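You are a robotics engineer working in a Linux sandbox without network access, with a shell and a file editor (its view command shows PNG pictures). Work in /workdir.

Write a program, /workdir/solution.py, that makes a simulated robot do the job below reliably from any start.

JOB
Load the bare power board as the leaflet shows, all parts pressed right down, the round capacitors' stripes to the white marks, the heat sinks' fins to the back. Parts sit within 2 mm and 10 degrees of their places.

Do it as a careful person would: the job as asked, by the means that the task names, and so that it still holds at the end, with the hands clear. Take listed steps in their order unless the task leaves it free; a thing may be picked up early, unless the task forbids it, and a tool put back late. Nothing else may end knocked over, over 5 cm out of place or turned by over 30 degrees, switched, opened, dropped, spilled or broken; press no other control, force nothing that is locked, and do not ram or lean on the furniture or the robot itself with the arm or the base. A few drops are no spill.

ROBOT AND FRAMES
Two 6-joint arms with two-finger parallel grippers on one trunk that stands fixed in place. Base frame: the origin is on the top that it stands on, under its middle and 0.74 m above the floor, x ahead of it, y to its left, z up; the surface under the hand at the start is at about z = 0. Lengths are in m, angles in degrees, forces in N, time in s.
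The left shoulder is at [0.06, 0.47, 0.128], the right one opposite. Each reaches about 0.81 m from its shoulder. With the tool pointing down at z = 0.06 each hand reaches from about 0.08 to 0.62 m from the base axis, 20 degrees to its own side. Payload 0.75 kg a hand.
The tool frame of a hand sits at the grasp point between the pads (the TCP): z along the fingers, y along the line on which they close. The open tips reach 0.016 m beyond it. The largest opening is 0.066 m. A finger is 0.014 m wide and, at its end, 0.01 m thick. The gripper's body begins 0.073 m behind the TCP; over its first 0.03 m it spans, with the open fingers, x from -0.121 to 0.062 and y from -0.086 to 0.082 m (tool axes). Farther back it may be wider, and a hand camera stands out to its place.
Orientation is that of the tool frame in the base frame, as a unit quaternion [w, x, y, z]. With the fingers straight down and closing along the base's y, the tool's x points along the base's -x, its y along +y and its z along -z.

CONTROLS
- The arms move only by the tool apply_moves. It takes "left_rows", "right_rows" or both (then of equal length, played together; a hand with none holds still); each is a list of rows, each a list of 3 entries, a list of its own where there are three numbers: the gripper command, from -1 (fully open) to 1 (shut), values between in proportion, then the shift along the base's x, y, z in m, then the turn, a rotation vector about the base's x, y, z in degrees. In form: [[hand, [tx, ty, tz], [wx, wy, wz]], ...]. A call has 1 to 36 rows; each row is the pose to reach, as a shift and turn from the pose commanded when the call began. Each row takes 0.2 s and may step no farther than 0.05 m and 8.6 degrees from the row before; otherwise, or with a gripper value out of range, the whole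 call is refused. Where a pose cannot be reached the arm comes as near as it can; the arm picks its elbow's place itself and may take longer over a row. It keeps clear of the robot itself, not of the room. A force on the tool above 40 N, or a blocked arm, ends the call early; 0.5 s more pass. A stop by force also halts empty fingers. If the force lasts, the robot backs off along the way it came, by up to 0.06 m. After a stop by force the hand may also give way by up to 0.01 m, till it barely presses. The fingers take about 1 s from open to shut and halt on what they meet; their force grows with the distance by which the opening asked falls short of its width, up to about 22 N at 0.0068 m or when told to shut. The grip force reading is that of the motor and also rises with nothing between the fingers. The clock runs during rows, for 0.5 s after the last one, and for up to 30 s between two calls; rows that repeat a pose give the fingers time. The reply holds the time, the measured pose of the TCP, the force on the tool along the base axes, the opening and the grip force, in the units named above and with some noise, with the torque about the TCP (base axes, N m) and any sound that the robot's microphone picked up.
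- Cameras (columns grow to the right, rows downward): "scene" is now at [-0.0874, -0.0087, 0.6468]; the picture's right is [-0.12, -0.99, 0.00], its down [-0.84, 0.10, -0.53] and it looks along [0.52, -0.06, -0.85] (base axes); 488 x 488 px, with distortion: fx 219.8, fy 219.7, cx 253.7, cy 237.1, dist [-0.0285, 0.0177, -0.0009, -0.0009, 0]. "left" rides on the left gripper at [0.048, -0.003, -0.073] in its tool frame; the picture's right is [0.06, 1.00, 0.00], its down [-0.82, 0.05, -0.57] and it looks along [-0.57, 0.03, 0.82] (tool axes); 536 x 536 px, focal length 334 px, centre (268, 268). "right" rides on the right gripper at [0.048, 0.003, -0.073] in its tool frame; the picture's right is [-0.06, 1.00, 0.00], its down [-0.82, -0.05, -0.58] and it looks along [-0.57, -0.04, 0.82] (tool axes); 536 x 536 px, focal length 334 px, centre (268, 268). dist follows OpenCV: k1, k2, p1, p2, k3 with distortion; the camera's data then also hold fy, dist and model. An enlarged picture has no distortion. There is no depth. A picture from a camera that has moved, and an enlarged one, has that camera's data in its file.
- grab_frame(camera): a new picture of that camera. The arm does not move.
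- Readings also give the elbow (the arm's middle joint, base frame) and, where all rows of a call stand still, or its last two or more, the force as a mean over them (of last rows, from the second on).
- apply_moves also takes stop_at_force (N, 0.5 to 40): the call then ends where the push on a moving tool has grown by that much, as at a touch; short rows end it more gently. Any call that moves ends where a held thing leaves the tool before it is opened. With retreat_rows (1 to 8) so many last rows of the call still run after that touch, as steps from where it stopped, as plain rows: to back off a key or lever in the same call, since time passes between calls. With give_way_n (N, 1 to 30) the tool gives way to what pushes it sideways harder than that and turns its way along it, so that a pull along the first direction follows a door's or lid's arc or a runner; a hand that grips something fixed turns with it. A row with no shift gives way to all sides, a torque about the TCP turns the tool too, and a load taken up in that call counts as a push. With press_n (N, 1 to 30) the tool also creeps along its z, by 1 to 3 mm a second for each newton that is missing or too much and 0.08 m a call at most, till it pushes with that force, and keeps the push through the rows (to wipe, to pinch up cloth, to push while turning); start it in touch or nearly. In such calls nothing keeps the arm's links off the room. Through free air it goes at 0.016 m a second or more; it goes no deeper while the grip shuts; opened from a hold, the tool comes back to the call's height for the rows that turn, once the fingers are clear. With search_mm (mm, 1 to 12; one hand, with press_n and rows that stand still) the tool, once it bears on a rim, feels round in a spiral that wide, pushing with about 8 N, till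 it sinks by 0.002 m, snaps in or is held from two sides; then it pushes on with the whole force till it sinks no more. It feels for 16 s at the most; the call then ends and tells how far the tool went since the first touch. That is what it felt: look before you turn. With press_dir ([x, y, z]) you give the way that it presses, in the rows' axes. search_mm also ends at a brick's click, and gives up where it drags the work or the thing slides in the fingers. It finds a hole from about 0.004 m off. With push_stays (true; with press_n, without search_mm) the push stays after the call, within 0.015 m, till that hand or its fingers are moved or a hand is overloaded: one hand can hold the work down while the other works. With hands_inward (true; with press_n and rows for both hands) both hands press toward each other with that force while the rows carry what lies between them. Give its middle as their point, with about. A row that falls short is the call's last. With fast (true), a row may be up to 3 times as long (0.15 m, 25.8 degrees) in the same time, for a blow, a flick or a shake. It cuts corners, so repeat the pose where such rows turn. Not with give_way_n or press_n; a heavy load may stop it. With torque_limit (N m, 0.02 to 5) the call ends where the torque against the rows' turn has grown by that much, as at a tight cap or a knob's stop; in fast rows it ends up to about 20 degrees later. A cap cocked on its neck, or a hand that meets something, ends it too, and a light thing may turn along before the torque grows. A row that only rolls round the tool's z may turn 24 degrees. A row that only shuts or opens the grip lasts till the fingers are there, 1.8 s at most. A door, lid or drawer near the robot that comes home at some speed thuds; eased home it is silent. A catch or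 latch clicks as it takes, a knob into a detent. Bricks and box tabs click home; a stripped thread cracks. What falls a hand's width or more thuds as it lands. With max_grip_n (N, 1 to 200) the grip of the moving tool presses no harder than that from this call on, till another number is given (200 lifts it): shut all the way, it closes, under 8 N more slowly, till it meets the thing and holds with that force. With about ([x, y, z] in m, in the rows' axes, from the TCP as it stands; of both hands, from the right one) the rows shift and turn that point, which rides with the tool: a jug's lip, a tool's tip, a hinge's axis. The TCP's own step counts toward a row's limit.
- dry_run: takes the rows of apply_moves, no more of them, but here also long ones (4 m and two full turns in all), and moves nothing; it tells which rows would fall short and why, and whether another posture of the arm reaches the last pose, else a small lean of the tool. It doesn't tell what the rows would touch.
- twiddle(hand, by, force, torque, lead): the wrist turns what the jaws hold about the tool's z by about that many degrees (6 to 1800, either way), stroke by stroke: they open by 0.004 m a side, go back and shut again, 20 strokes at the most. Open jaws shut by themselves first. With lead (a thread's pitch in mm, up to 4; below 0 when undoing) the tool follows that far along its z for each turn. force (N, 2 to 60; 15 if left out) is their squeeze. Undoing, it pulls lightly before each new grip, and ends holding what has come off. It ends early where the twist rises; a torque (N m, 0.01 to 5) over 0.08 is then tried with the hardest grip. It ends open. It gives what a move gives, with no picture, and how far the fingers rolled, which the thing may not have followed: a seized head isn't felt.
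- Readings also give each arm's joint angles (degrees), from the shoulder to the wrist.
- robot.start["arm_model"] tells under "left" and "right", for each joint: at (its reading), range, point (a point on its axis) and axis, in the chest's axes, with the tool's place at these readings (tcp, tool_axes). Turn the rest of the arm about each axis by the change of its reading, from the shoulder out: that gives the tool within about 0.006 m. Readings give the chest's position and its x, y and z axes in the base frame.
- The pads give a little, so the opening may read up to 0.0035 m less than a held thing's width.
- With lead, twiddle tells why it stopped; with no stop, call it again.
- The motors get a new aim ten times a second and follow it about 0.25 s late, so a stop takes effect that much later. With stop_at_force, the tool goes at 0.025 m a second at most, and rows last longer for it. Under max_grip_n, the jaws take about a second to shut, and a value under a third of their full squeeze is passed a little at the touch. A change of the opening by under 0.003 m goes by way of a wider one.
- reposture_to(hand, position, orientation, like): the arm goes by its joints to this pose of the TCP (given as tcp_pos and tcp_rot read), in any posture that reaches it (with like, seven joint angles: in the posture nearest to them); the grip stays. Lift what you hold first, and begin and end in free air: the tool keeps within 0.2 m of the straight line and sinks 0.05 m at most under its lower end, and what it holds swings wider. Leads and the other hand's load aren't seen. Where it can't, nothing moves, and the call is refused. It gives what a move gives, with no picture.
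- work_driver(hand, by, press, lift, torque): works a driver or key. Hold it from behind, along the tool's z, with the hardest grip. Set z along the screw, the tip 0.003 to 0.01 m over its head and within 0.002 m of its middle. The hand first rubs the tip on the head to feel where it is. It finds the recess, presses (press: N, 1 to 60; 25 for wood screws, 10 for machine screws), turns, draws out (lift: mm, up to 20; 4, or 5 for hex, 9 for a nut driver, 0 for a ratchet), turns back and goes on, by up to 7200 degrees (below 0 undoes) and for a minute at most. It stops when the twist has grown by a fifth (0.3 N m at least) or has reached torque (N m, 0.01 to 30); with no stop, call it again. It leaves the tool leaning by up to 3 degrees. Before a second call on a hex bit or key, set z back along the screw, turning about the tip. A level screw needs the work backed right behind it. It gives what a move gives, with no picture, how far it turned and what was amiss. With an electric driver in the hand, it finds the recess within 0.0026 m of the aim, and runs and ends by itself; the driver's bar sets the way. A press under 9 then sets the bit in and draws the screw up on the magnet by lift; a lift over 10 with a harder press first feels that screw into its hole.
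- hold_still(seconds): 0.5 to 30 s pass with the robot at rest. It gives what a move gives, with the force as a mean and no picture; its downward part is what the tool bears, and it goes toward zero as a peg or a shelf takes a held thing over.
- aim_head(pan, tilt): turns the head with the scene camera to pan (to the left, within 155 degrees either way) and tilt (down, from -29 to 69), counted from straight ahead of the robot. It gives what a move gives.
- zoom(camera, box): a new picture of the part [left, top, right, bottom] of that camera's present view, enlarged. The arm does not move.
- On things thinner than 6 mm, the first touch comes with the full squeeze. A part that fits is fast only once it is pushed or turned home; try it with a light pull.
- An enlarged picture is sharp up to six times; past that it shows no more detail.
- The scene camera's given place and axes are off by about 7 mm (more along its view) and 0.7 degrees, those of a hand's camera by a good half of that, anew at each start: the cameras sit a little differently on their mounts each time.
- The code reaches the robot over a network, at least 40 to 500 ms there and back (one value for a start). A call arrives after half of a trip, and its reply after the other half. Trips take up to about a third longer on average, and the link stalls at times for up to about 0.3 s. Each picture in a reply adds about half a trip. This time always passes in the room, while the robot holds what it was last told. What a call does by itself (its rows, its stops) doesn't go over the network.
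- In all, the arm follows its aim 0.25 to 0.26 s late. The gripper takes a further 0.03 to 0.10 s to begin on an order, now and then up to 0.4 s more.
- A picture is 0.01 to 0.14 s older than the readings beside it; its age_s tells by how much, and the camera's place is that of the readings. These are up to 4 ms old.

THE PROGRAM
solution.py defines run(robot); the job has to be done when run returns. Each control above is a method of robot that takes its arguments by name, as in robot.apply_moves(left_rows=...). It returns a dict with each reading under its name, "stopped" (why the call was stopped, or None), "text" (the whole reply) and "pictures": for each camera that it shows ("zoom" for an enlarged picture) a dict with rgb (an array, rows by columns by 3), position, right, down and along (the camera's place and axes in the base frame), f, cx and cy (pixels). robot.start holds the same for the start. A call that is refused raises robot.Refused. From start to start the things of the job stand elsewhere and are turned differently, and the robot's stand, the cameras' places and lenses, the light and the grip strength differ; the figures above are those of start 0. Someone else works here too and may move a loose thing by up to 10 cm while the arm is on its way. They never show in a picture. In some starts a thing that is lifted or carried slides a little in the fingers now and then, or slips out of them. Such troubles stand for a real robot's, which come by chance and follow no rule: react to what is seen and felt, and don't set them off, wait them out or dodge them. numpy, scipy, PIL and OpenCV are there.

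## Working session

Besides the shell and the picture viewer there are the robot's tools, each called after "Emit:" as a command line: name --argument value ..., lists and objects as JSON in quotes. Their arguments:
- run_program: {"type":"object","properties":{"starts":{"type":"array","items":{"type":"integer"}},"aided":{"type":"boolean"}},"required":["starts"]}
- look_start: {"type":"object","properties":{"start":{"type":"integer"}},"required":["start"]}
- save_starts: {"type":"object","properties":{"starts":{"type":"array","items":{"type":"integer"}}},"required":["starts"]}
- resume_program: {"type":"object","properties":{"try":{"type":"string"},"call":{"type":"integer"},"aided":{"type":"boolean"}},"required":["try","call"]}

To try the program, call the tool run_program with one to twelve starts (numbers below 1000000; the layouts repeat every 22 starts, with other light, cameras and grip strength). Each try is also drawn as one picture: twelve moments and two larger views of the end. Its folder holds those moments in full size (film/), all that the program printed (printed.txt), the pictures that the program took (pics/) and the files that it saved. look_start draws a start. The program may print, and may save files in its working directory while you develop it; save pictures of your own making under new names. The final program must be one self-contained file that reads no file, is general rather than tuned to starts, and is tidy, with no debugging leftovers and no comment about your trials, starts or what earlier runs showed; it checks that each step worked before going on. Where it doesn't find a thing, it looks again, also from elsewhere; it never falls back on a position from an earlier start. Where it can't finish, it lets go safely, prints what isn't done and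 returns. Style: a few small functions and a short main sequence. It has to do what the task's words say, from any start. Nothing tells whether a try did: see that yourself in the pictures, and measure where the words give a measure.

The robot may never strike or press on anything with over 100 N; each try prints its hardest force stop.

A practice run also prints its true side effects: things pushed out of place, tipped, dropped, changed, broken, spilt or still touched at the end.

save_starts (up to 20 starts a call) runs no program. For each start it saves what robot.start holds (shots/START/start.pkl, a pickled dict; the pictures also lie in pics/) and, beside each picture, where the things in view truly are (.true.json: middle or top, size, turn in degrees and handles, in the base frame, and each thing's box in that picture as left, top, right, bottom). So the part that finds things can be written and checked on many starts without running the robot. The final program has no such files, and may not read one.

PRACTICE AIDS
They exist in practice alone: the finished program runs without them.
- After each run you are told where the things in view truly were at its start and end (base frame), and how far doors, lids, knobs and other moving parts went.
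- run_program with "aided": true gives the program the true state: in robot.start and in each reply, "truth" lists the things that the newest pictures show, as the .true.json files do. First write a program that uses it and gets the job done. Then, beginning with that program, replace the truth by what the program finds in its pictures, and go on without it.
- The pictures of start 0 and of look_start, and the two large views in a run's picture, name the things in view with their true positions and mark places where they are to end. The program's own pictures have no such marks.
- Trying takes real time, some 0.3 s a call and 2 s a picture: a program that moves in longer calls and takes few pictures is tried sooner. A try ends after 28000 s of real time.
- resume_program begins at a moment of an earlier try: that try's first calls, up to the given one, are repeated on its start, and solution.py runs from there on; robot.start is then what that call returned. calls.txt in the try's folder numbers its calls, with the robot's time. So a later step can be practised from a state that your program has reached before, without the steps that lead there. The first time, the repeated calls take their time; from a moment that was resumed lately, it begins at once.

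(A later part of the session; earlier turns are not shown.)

View /tmp/p0.png

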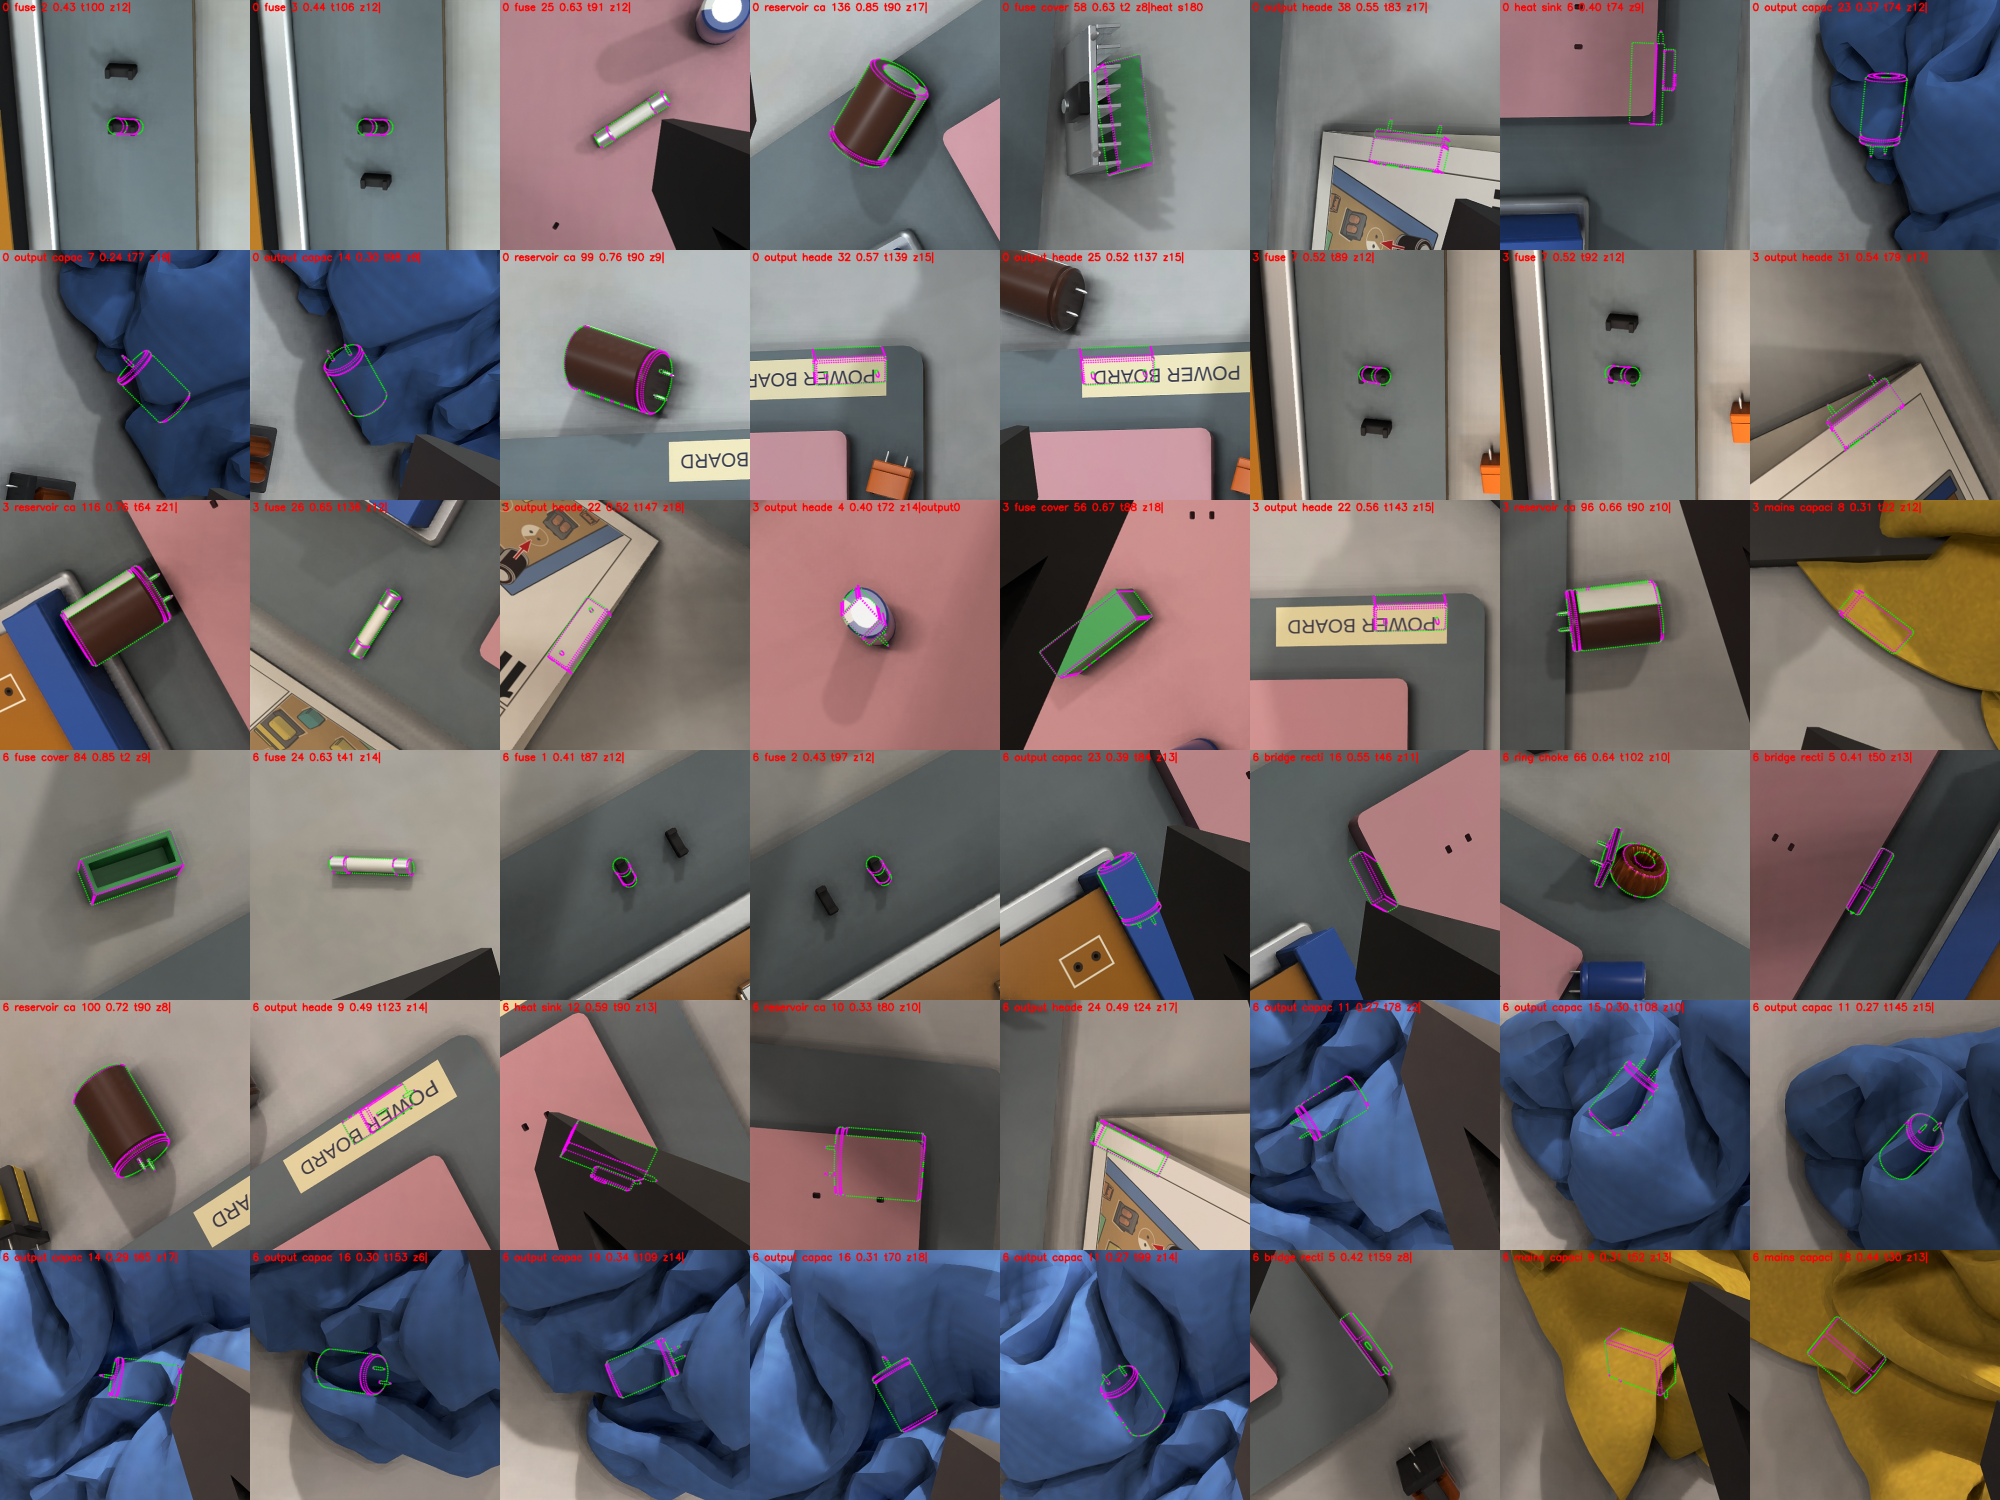

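View /tmp/p1.png

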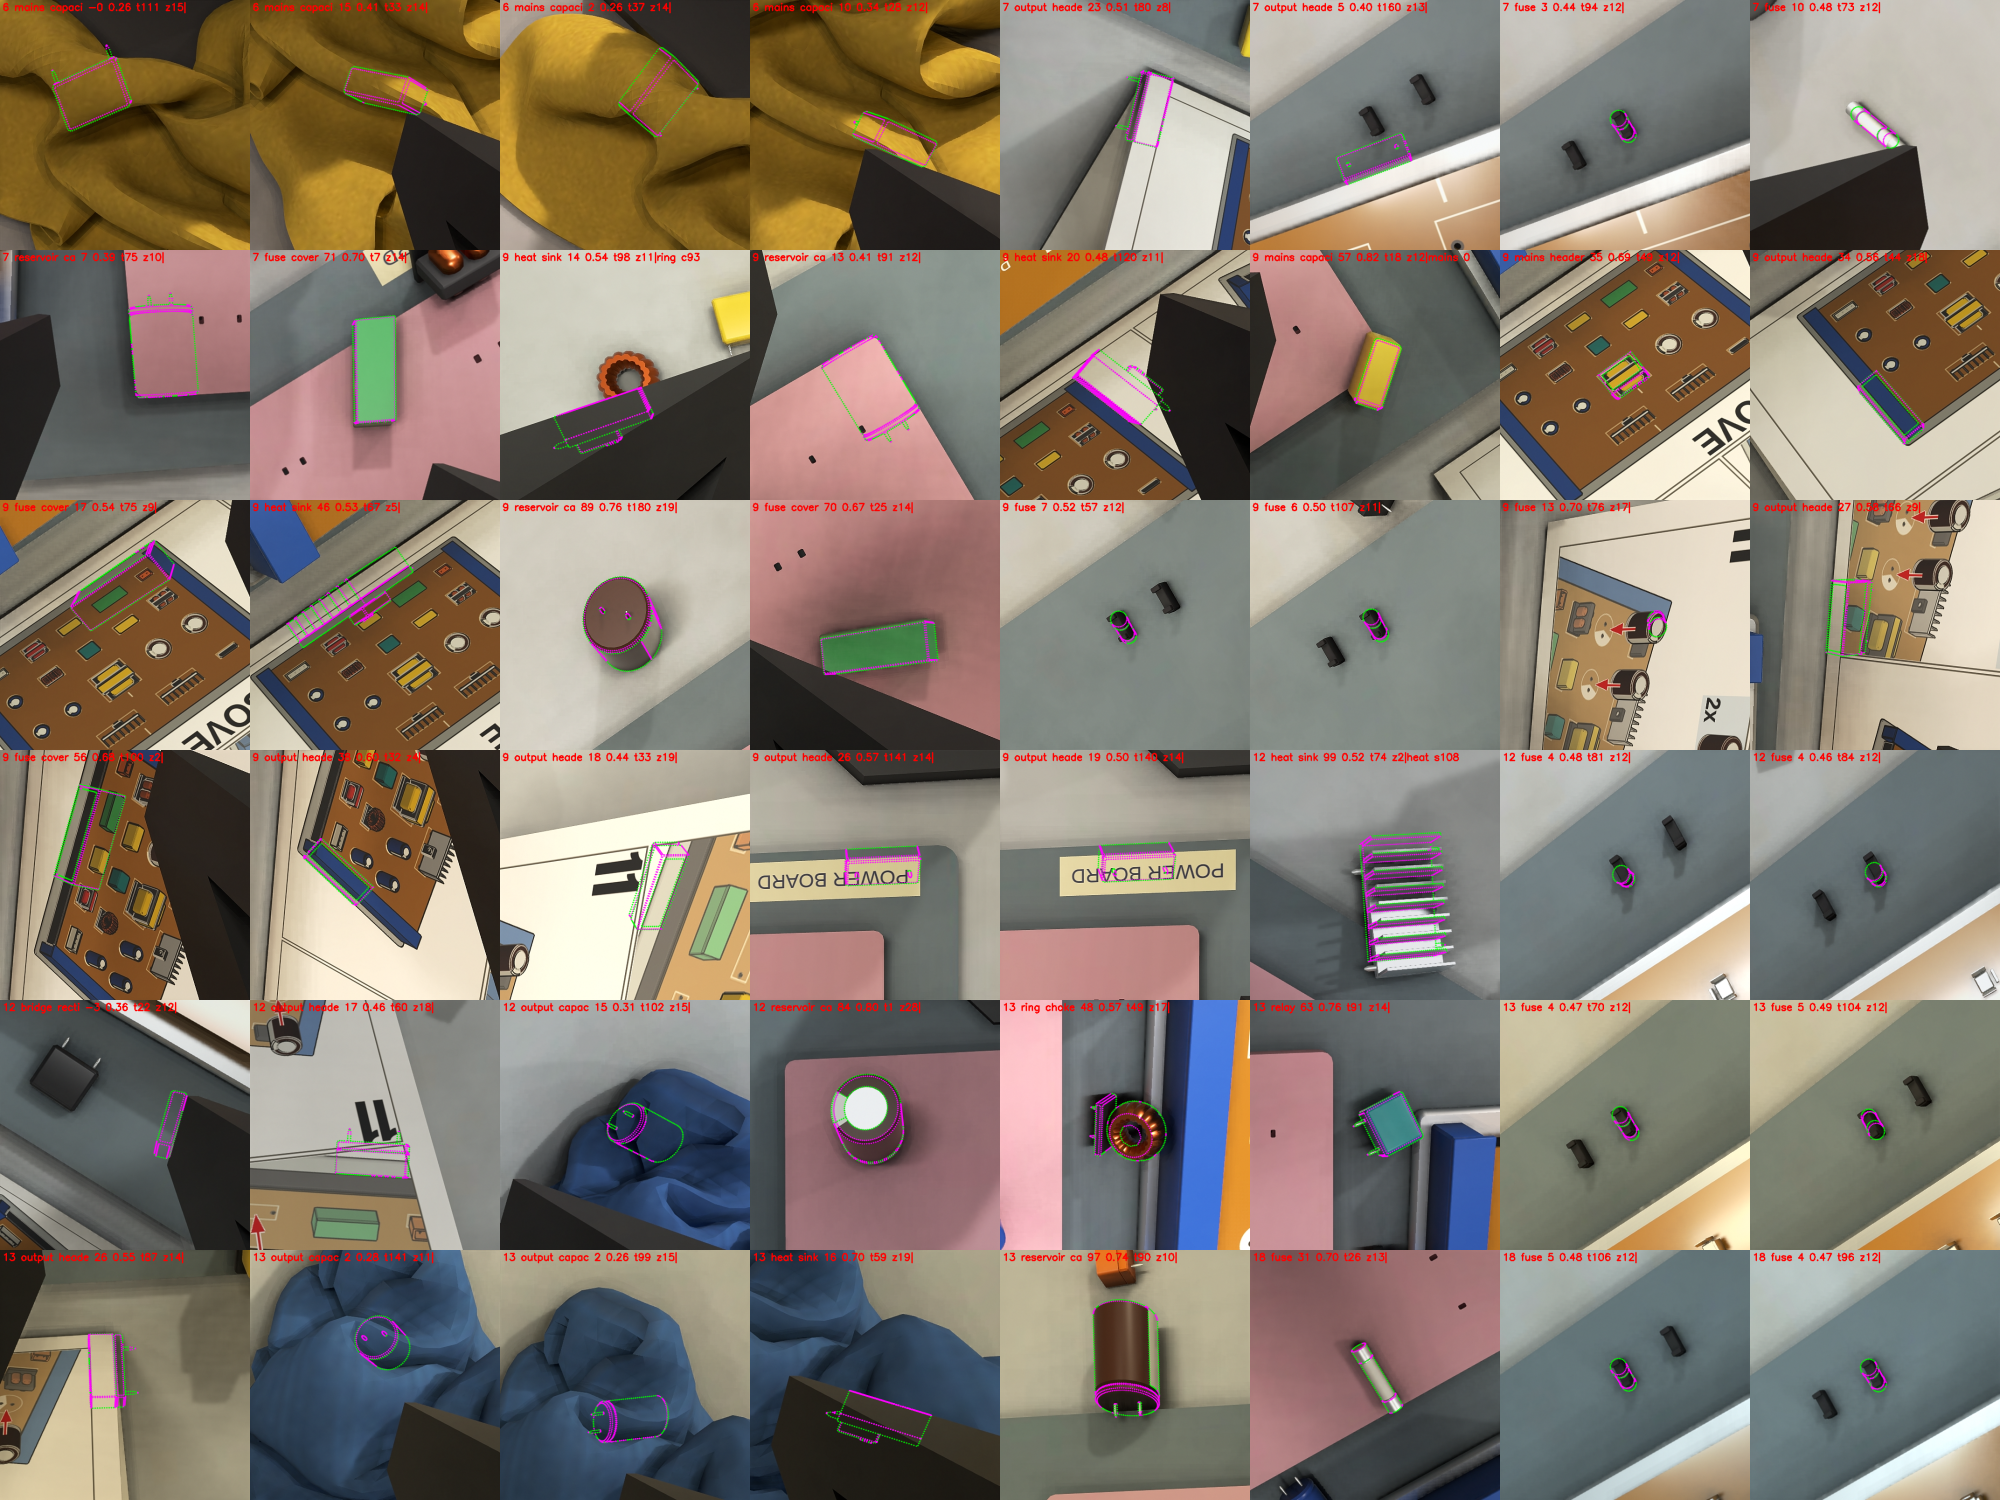

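```bash
cd /workdir && wc -l src/*.py dev/*.py && cat src/00_head.py src/10_shapes.py
```

```text
  143 src/00_head.py
  196 src/10_shapes.py
  290 src/20_vision.py
   77 src/25_board.py
  157 src/30_arm.py
  208 src/35_rig.py
   76 src/40_calibrate.py
   32 src/45_survey.py
   24 src/90_main.py
    6 dev/build.py
   30 dev/cal0.py
   48 dev/cal1.py
   43 dev/ex.py
   32 dev/fake.py
   25 dev/kin0.py
   75 dev/lay.py
   25 dev/lib.py
    8 dev/mont.py
   11 dev/st2.py
   30 dev/stiff.py
   10 dev/t_board.py
   20 dev/t_cls.py
   10 dev/t_cls2.py
   50 dev/t_dims.py
   24 dev/t_fit.py
   19 dev/t_fix.py
   16 dev/t_lea.py
   14 dev/t_raw.py
   14 dev/t_spots.py
 1713 total
"""Loads the bare power board as its leaflet shows.

The hand cameras are first calibrated on the board's print. Every part is then found by fitting
its shape to pictures, picked up, passed between the hands until it is held the right way up,
guided into its holes by sight, pressed home and checked. Lengths are in mm, angles in radians,
poses are 4x4 matrices. A part's frame has its origin in the middle of its seat, z up.
"""
from collections import namedtuple
from functools import cached_property, lru_cache
from itertools import permutations, product

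import cv2
import numpy as np
from scipy.optimize import least_squares
from scipy.spatial import ConvexHull, HalfspaceIntersection
from scipy.spatial.distance import cdist
from scipy.spatial.transform import Rotation

cv2.setNumThreads(1)
X, Y, Z = np.eye(3)
DEG = np.pi / 180
norm = np.linalg.norm


class Trouble(Exception):
    """A step did not work."""


# ---------------------------------------------------------------- geometry

def pose(rotation=np.eye(3), place=(0, 0, 0)):
    rotation, place = np.asarray(rotation, float), np.asarray(place, float)
    T = np.zeros(np.broadcast_shapes(rotation.shape[:-2], place.shape[:-1]) + (4, 4))
    T[..., :3, :3], T[..., :3, 3], T[..., 3, 3] = rotation, place, 1
    return T


def shift(vector):
    return pose(place=vector)


def spin(axis, angle):
    """Rotation matrices about a coordinate axis (0, 1, 2)."""
    angle = np.asarray(angle, float)
    R = np.zeros(angle.shape + (3, 3))
    i, j = (axis + 1) % 3, (axis + 2) % 3
    R[..., axis, axis] = 1
    R[..., i, i] = R[..., j, j] = np.cos(angle)
    R[..., j, i] = np.sin(angle)
    R[..., i, j] = -np.sin(angle)
    return R


def turn(rotvec, about=(0, 0, 0)):
    R = cv2.Rodrigues(np.array(rotvec, float))[0]
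    return pose(R, about - R @ about)


def nudge(x):
    return shift(x[3:]) @ turn(x[:3])


def rotvec(T):
    return Rotation.from_matrix(T[..., :3, :3]).as_rotvec()


def inv(T):
    R = np.swapaxes(T[..., :3, :3], -1, -2)
    return pose(R, -(R @ T[..., :3, 3:])[..., 0])


def apply(T, points):
    points = np.asarray(points, float)
    if points.ndim == 1:
        return T[..., :3, :3] @ points + T[..., :3, 3]
    return points @ np.swapaxes(T[..., :3, :3], -1, -2) + T[..., None, :3, 3]


def unit(v):
    return v / (norm(v, axis=-1, keepdims=True) + 1e-12)


def cross(a, b):
    return a[..., [1, 2, 0]] * b[..., [2, 0, 1]] - a[..., [2, 0, 1]] * b[..., [1, 2, 0]]


def facing(z):
    """A rotation whose z axis is the given direction."""
    x = unit(cross(X if abs(z[0]) < 0.8 else Y, z))
    return np.stack([x, cross(z, x), z], 1)


def directions(n):
    """Evenly spread unit vectors."""
    z = 1 - (2 * np.arange(n) + 1) / n
    angle = np.arange(n) * np.pi * (3 - 5 ** 0.5)
    return np.c_[np.sqrt(1 - z * z) * np.cos(angle), np.sqrt(1 - z * z) * np.sin(angle), z]


class Solid:
    """The convex hull of some points."""

    def __init__(self, corners, planes=None):
        if planes is None:
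            hull = ConvexHull(corners)
            corners, planes = hull.points[hull.vertices], np.unique(hull.equations.round(5), axis=0)
        self.corners, self.planes = corners, planes

    def at(self, T):
        return Solid(apply(T, self.corners), self.planes @ inv(T))

    def distance(self, points):
        """A lower bound of each point's distance, negative inside."""
        return (self.planes[:, :3] @ points.T + self.planes[:, 3:]).max(0)


def box(x, y, z):
    return Solid(np.array(list(product(x, y, z)), float))


def clearance(points, solids, enough=20.0):
    """The distance of each point from the nearest solid, as far as it is less than enough."""
    flat = np.ascontiguousarray(points.reshape(-1, 3).T, np.float32)
    result = np.full(flat.shape[1], enough, np.float32)
    least, most = flat.min(1, initial=1e9), flat.max(1, initial=-1e9)
    for solid in solids:
        low, high = solid.corners.min(0) - enough, solid.corners.max(0) + enough
        if (low < most).all() and (high > least).all():
            near = np.flatnonzero(((flat > np.float32(low)[:, None]) & (flat < np.float32(high)[:, None])).all(0))
            result[near] = np.minimum(result[near], solid.distance(flat[:, near].T))
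    return result.reshape(points.shape[:-1])


def blocked(points, eye, solids, slack=0.0):
    """Which points are hidden from the eye by the solids."""
    planes = np.concatenate([s.planes for s in solids]).astype(np.float32)
    first = np.cumsum([0] + [len(s.planes) for s in solids[:-1]])
    here = planes[:, :3] @ points.T.astype(np.float32) + (planes[:, 3:] + slack)
    rate = (planes[:, :3] @ eye + planes[:, 3] + slack).astype(np.float32)[:, None] - here
    t = -here / np.where(rate == 0, 1e-9, rate)
    enter = np.maximum.reduceat(np.where(rate < 0, t, 0), first).clip(0)
    leave = np.minimum.reduceat(np.where(rate >= 0, t, 1), first).clip(None, 1)
    return (enter < leave).any(0)
# ---------------------------------------------------------------- the parts' shapes

Piece = namedtuple("Piece", "corners colour mark", defaults=[False])
PIN = 5.0


def block(x, y, z, colour, bevel=0.0, mark=False):
    """A box with bevelled edges; each extent is a (low, high) pair or a width about zero."""
    low, high = np.array([e if np.ndim(e) else (-e / 2, e / 2) for e in (x, y, z)], float).T
    signs = np.array(list(product((-1, 1), repeat=3)))
    corners = [(low + high) / 2 + signs * ((high - low) / 2 - bevel * (1 - axis)) for axis in (X, Y, Z)]
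    return Piece(np.concatenate(corners), colour, mark)


def lathe(profile, colour, axis=2, at=(0, 0, 0), arc=np.pi, sides=32, mark=False):
    """A round body from (radius, height) pairs; with an arc, only the sector about +x."""
    angles = np.linspace(-arc, arc, max(3, round(sides * arc / np.pi)) + 1)
    points = np.array([(r * np.cos(a), r * np.sin(a), h) for r, h in profile for a in angles])
    return Piece(np.roll(points, axis + 1, axis=1) + at, colour, mark)


def cut(piece, axis, level):
    """The piece flattened where it comes closer to zero than the level."""
    corners = piece.corners.copy()
    corners[:, axis] = np.sign(level) * np.maximum(np.sign(level) * corners[:, axis], abs(level))
    return piece._replace(corners=corners)


def pins(x, y=0.0, radius=0.6):
    profile = [(0.15, -PIN), (radius, 1.5 - PIN), (radius, 0)]
    spots = product((-x, x), {-y, y})
    return [lathe(profile, "pin", at=(a, b, 0), sides=8) for a, b in spots]


def header(length, colour):
    return [block(length, 10, (0, 3.5), colour, 0.6),
            block(length, 10, (3.5, 13), colour, 0.3),
            block(length - 2.8, 7.2, (12, 13.05), "hollow", mark=True)]


def can(radius, height, colour, stripe):
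    r, h = radius, height
    return [lathe([(r - 0.6, 0), (r, 0.6), (r, 2), (r - 0.5, 2.6)], colour),
            lathe([(r - 0.5, 2.6), (r, 3.6), (r, h - 1), (r - 1, h)], colour),
            lathe([(r * 0.6, 4), (r + 0.1, 4), (r + 0.1, h - 1), (r - 0.95, h + 0.1), (r * 0.6, h + 0.1)],
                  "white", arc=stripe * DEG, mark=True),
            lathe([(r * 0.62, h - 1), (r * 0.62, h + 0.15)], "metal", mark=True)]


def transformer(base, core, tape, coil, colour):
    winding = block(*coil, colour, 2.0)
    (length, thickness, height), foot = core, base[2][1]
    return [block(*base, "black", 0.7), block(length - 0.2, thickness, (foot, height - 0.1), "black", 1.0),
            block(length, tape, (foot + 1, height), colour, 0.3, mark=True),
            cut(winding, 1, thickness / 2), cut(winding, 1, -thickness / 2)]


def line_choke():
    profile = [(1.2, 5), (4.1, 7.8), (4.1, 19), (2.6, 21.5)]
    coils = [cut(lathe(profile, "copper", at=(x, side * 4.4, 0), sides=16), 1, side * 3.7)
             for x in (-5.1, 5.1) for side in (-1, 1)]
    return [block(26, 18, (0, 4), "black", 0.7), block(26, 7.4, (4, 25), "black", 1.0), *coils]


def ring_choke():
    middle = (0, 0, 15)
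    return [block(22.4, 14, (0, 3), "black", 0.7),
            lathe([(9, -5.5), (11, -3.8), (12, -1.3), (12, 1.3), (11, 3.8), (9, 5.5)], "copper", 1, middle),
            lathe([(4.5, -5.6), (4.5, 5.6)], "hollow", 1, middle, sides=8)]


def heat_sink():
    fins = [block((x - 0.65, x + 0.65), (1.5, 10.5), (0, 30), "metal") for x in np.linspace(-22.35, 22.35, 8)]
    return [block(46, 3, (0, 30), "metal"), *fins, block(10, (-6, -1.5), (0.3, 16), "black", 0.5),
            lathe([(2.3, -6.6), (2.3, -6)], "metal", 1, (0, 0, 12), sides=16, mark=True)]


def fuse():
    caps = [lathe([(3.15, side * 9.5), (3.15, side * 15)], "metal", 0, sides=16) for side in (-1, 1)]
    return [lathe([(3, -9.5), (3, 9.5)], "white", 0, sides=16), *caps]


def cover():
    return [block(39, 15, (0, 13), "green", 0.4), block(36, 12, (-0.05, 1), "hollow", mark=True)]


def wrap(points):
    """A solid of at most 26 faces around the points."""
    normals = unit(np.array([n for n in product((-1, 0, 1), repeat=3) if any(n)], float))
    planes = np.c_[normals, -(points @ normals.T).max(0)]
    return Solid(HalfspaceIntersection(planes, points.mean(0)).intersections, planes)


class Shape:
    """Convex pieces, with samples of their edges and faces for fitting to pictures."""

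    def __init__(self, pieces):
        self.pieces = pieces
        self.solids = [Solid(p.corners) for p in pieces]
        self.corners = np.concatenate([p.corners for p in pieces])
        body = np.concatenate([p.corners for p in pieces if p.colour != "pin" and not p.mark])
        self.middle = (body.min(0) + body.max(0)) / 2
        self.half = np.ptp(body, axis=0) / 2
        self.radius = norm(self.corners - self.middle, axis=1).max()
        self.colours = sorted({p.colour for p in pieces})
        self.hull = wrap(self.corners)

    def edges_of(self, k):
        """Rows of point, tangent, both faces' normals, weight as an outline, weight as a crease."""
        piece, rows = self.pieces[k], []
        hull = ConvexHull(piece.corners)
        for face, others in enumerate(hull.neighbors):
            for corner, other in enumerate(others):
                n1, n2 = hull.equations[[face, other], :3]
                if other > face and n1 @ n2 < 0.9995:
                    a, b = piece.corners[np.delete(hull.simplices[face], corner)]
                    count = int(norm(b - a) / 0.9) + 1
                    step = norm(b - a) / count * (1.5 if piece.colour == "pin" else 1)
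                    crease = 0 if n1 @ n2 > 0.8 or piece.colour == "pin" else 0.2 if n1 @ n2 > 0.5 else 0.45
                    crease = 1 if piece.mark and n1 @ n2 < 0.3 else crease
                    rows += [[*(a + (b - a) * (i + 0.5) / count), *unit(b - a), *n1, *n2, step, step * crease]
                             for i in range(count)]
        rows = np.array(rows)
        for j, other in enumerate(self.pieces):
            if j != k:
                depth = -self.solids[j].distance(rows[:, :3])
                rows[depth > 0.04, 12:] = 0
                rows[depth > -0.2, 12:] *= 0.3 if other.colour == piece.colour else 1
        return rows[rows[:, 12] > 0]

    def faces_of(self, k):
        """Rows of point, normal times area, colour number."""
        piece, rng = self.pieces[k], np.random.default_rng(0)
        hull = ConvexHull(piece.corners)
        corners = piece.corners[hull.simplices]
        area = norm(cross(corners[:, 1] - corners[:, 0], corners[:, 2] - corners[:, 0]), axis=1) / 2
        count = int(area.sum() / 4) + 1
        face = np.searchsorted(np.cumsum(area), (np.arange(count) + 0.5) / count * area.sum())
        points = np.einsum("ni,nij->nj", rng.dirichlet([1, 1, 1], count), corners[face])
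        rows = np.c_[points, hull.equations[face, :3] * area.sum() / count,
                     np.full(count, self.colours.index(piece.colour))]
        buried = [solid.distance(points) < 0.01 for j, solid in enumerate(self.solids) if j != k]
        return rows[~np.any(buried, axis=0)]

    @cached_property
    def edges(self):
        return np.concatenate([self.edges_of(k) for k in range(len(self.pieces))])

    @cached_property
    def faces(self):
        return np.concatenate([self.faces_of(k) for k in range(len(self.pieces))])

    def edges_from(self, eye):
        """Points, tangents and weights of the edges that show from an eye in the shape's frame."""
        rows = self.edges
        sight = eye - rows[:, :3]
        front1, front2 = (rows[:, 6:9] * sight).sum(1) > 0, (rows[:, 9:12] * sight).sum(1) > 0
        weight = np.where(front1 != front2, rows[:, 12], rows[:, 13] * front1)
        rows, weight = rows[weight > 0], weight[weight > 0]
        shown = ~blocked(rows[:, :3], eye, self.solids, 0.12)
        rows, weight = rows[shown], weight[shown]
        weight = weight * norm(cross(rows[:, 3:6], unit(eye - rows[:, :3])), axis=1)
        flat = (unit(rows[:, :3] - eye) @ facing(unit(self.middle - eye)))[:, :2] * norm(self.middle - eye)
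        cells = np.unique(np.floor(flat / 1.3) @ (1, 1000), return_inverse=True)[1]
        return rows[:, :3], rows[:, 3:6], weight / np.maximum(1, np.bincount(cells, weight)[cells] / 1.7)

    @staticmethod
    def signal(view, lines, normals):
        return view.contrast(lines, normals[:, None])

    def faces_from(self, eye):
        """Points, apparent areas and colour numbers of the faces that show from an eye."""
        area = (self.faces[:, 3:6] * unit(eye - self.faces[:, :3])).sum(1)
        rows, area = self.faces[area > 0], area[area > 0]
        shown = ~blocked(rows[:, :3], eye, self.solids, 0.03)
        return rows[shown, :3], area[shown], rows[shown, 6].astype(int)


SHAPES = {name: Shape(pieces) for name, pieces in {
    "fuse": fuse(),
    "fuse cover": cover(),
    "output header": header(28, "white") + pins(10),
    "mains header": header(16, "orange") + pins(4),
    "bridge rectifier": [block(22, 6, (0, 19), "black", 0.9)] + pins(7.55),
    "relay": [block(20, 16, (0, 17), "teal", 0.9)] + pins(6.25),
    "mains capacitor": [block(26, 11, (0, 19), "yellow", 1.0)] + pins(11.25),
    "ring choke": ring_choke() + pins(6.25),
    "line choke": line_choke() + pins(7.5),
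    "output capacitor": can(8, 25, "blue", 33) + pins(3.75, radius=0.5),
    "standby transformer": transformer((21.6, 20, (0, 3.2)), (24, 8.8, 20), 5.2, (16, 17.6, (4, 16.6)), "red")
    + pins(7.5, 7),
    "main transformer": transformer((36, 34, (0, 3.5)), (40, 15, 30), 9.2, (27, 30, (4, 25.5)), "yellow")
    + pins(12.5, 13),
    "heat sink": heat_sink() + pins(19, radius=0.9),
    "reservoir capacitor": can(12.5, 35, "brown", 27) + pins(5),
}.items()}
```

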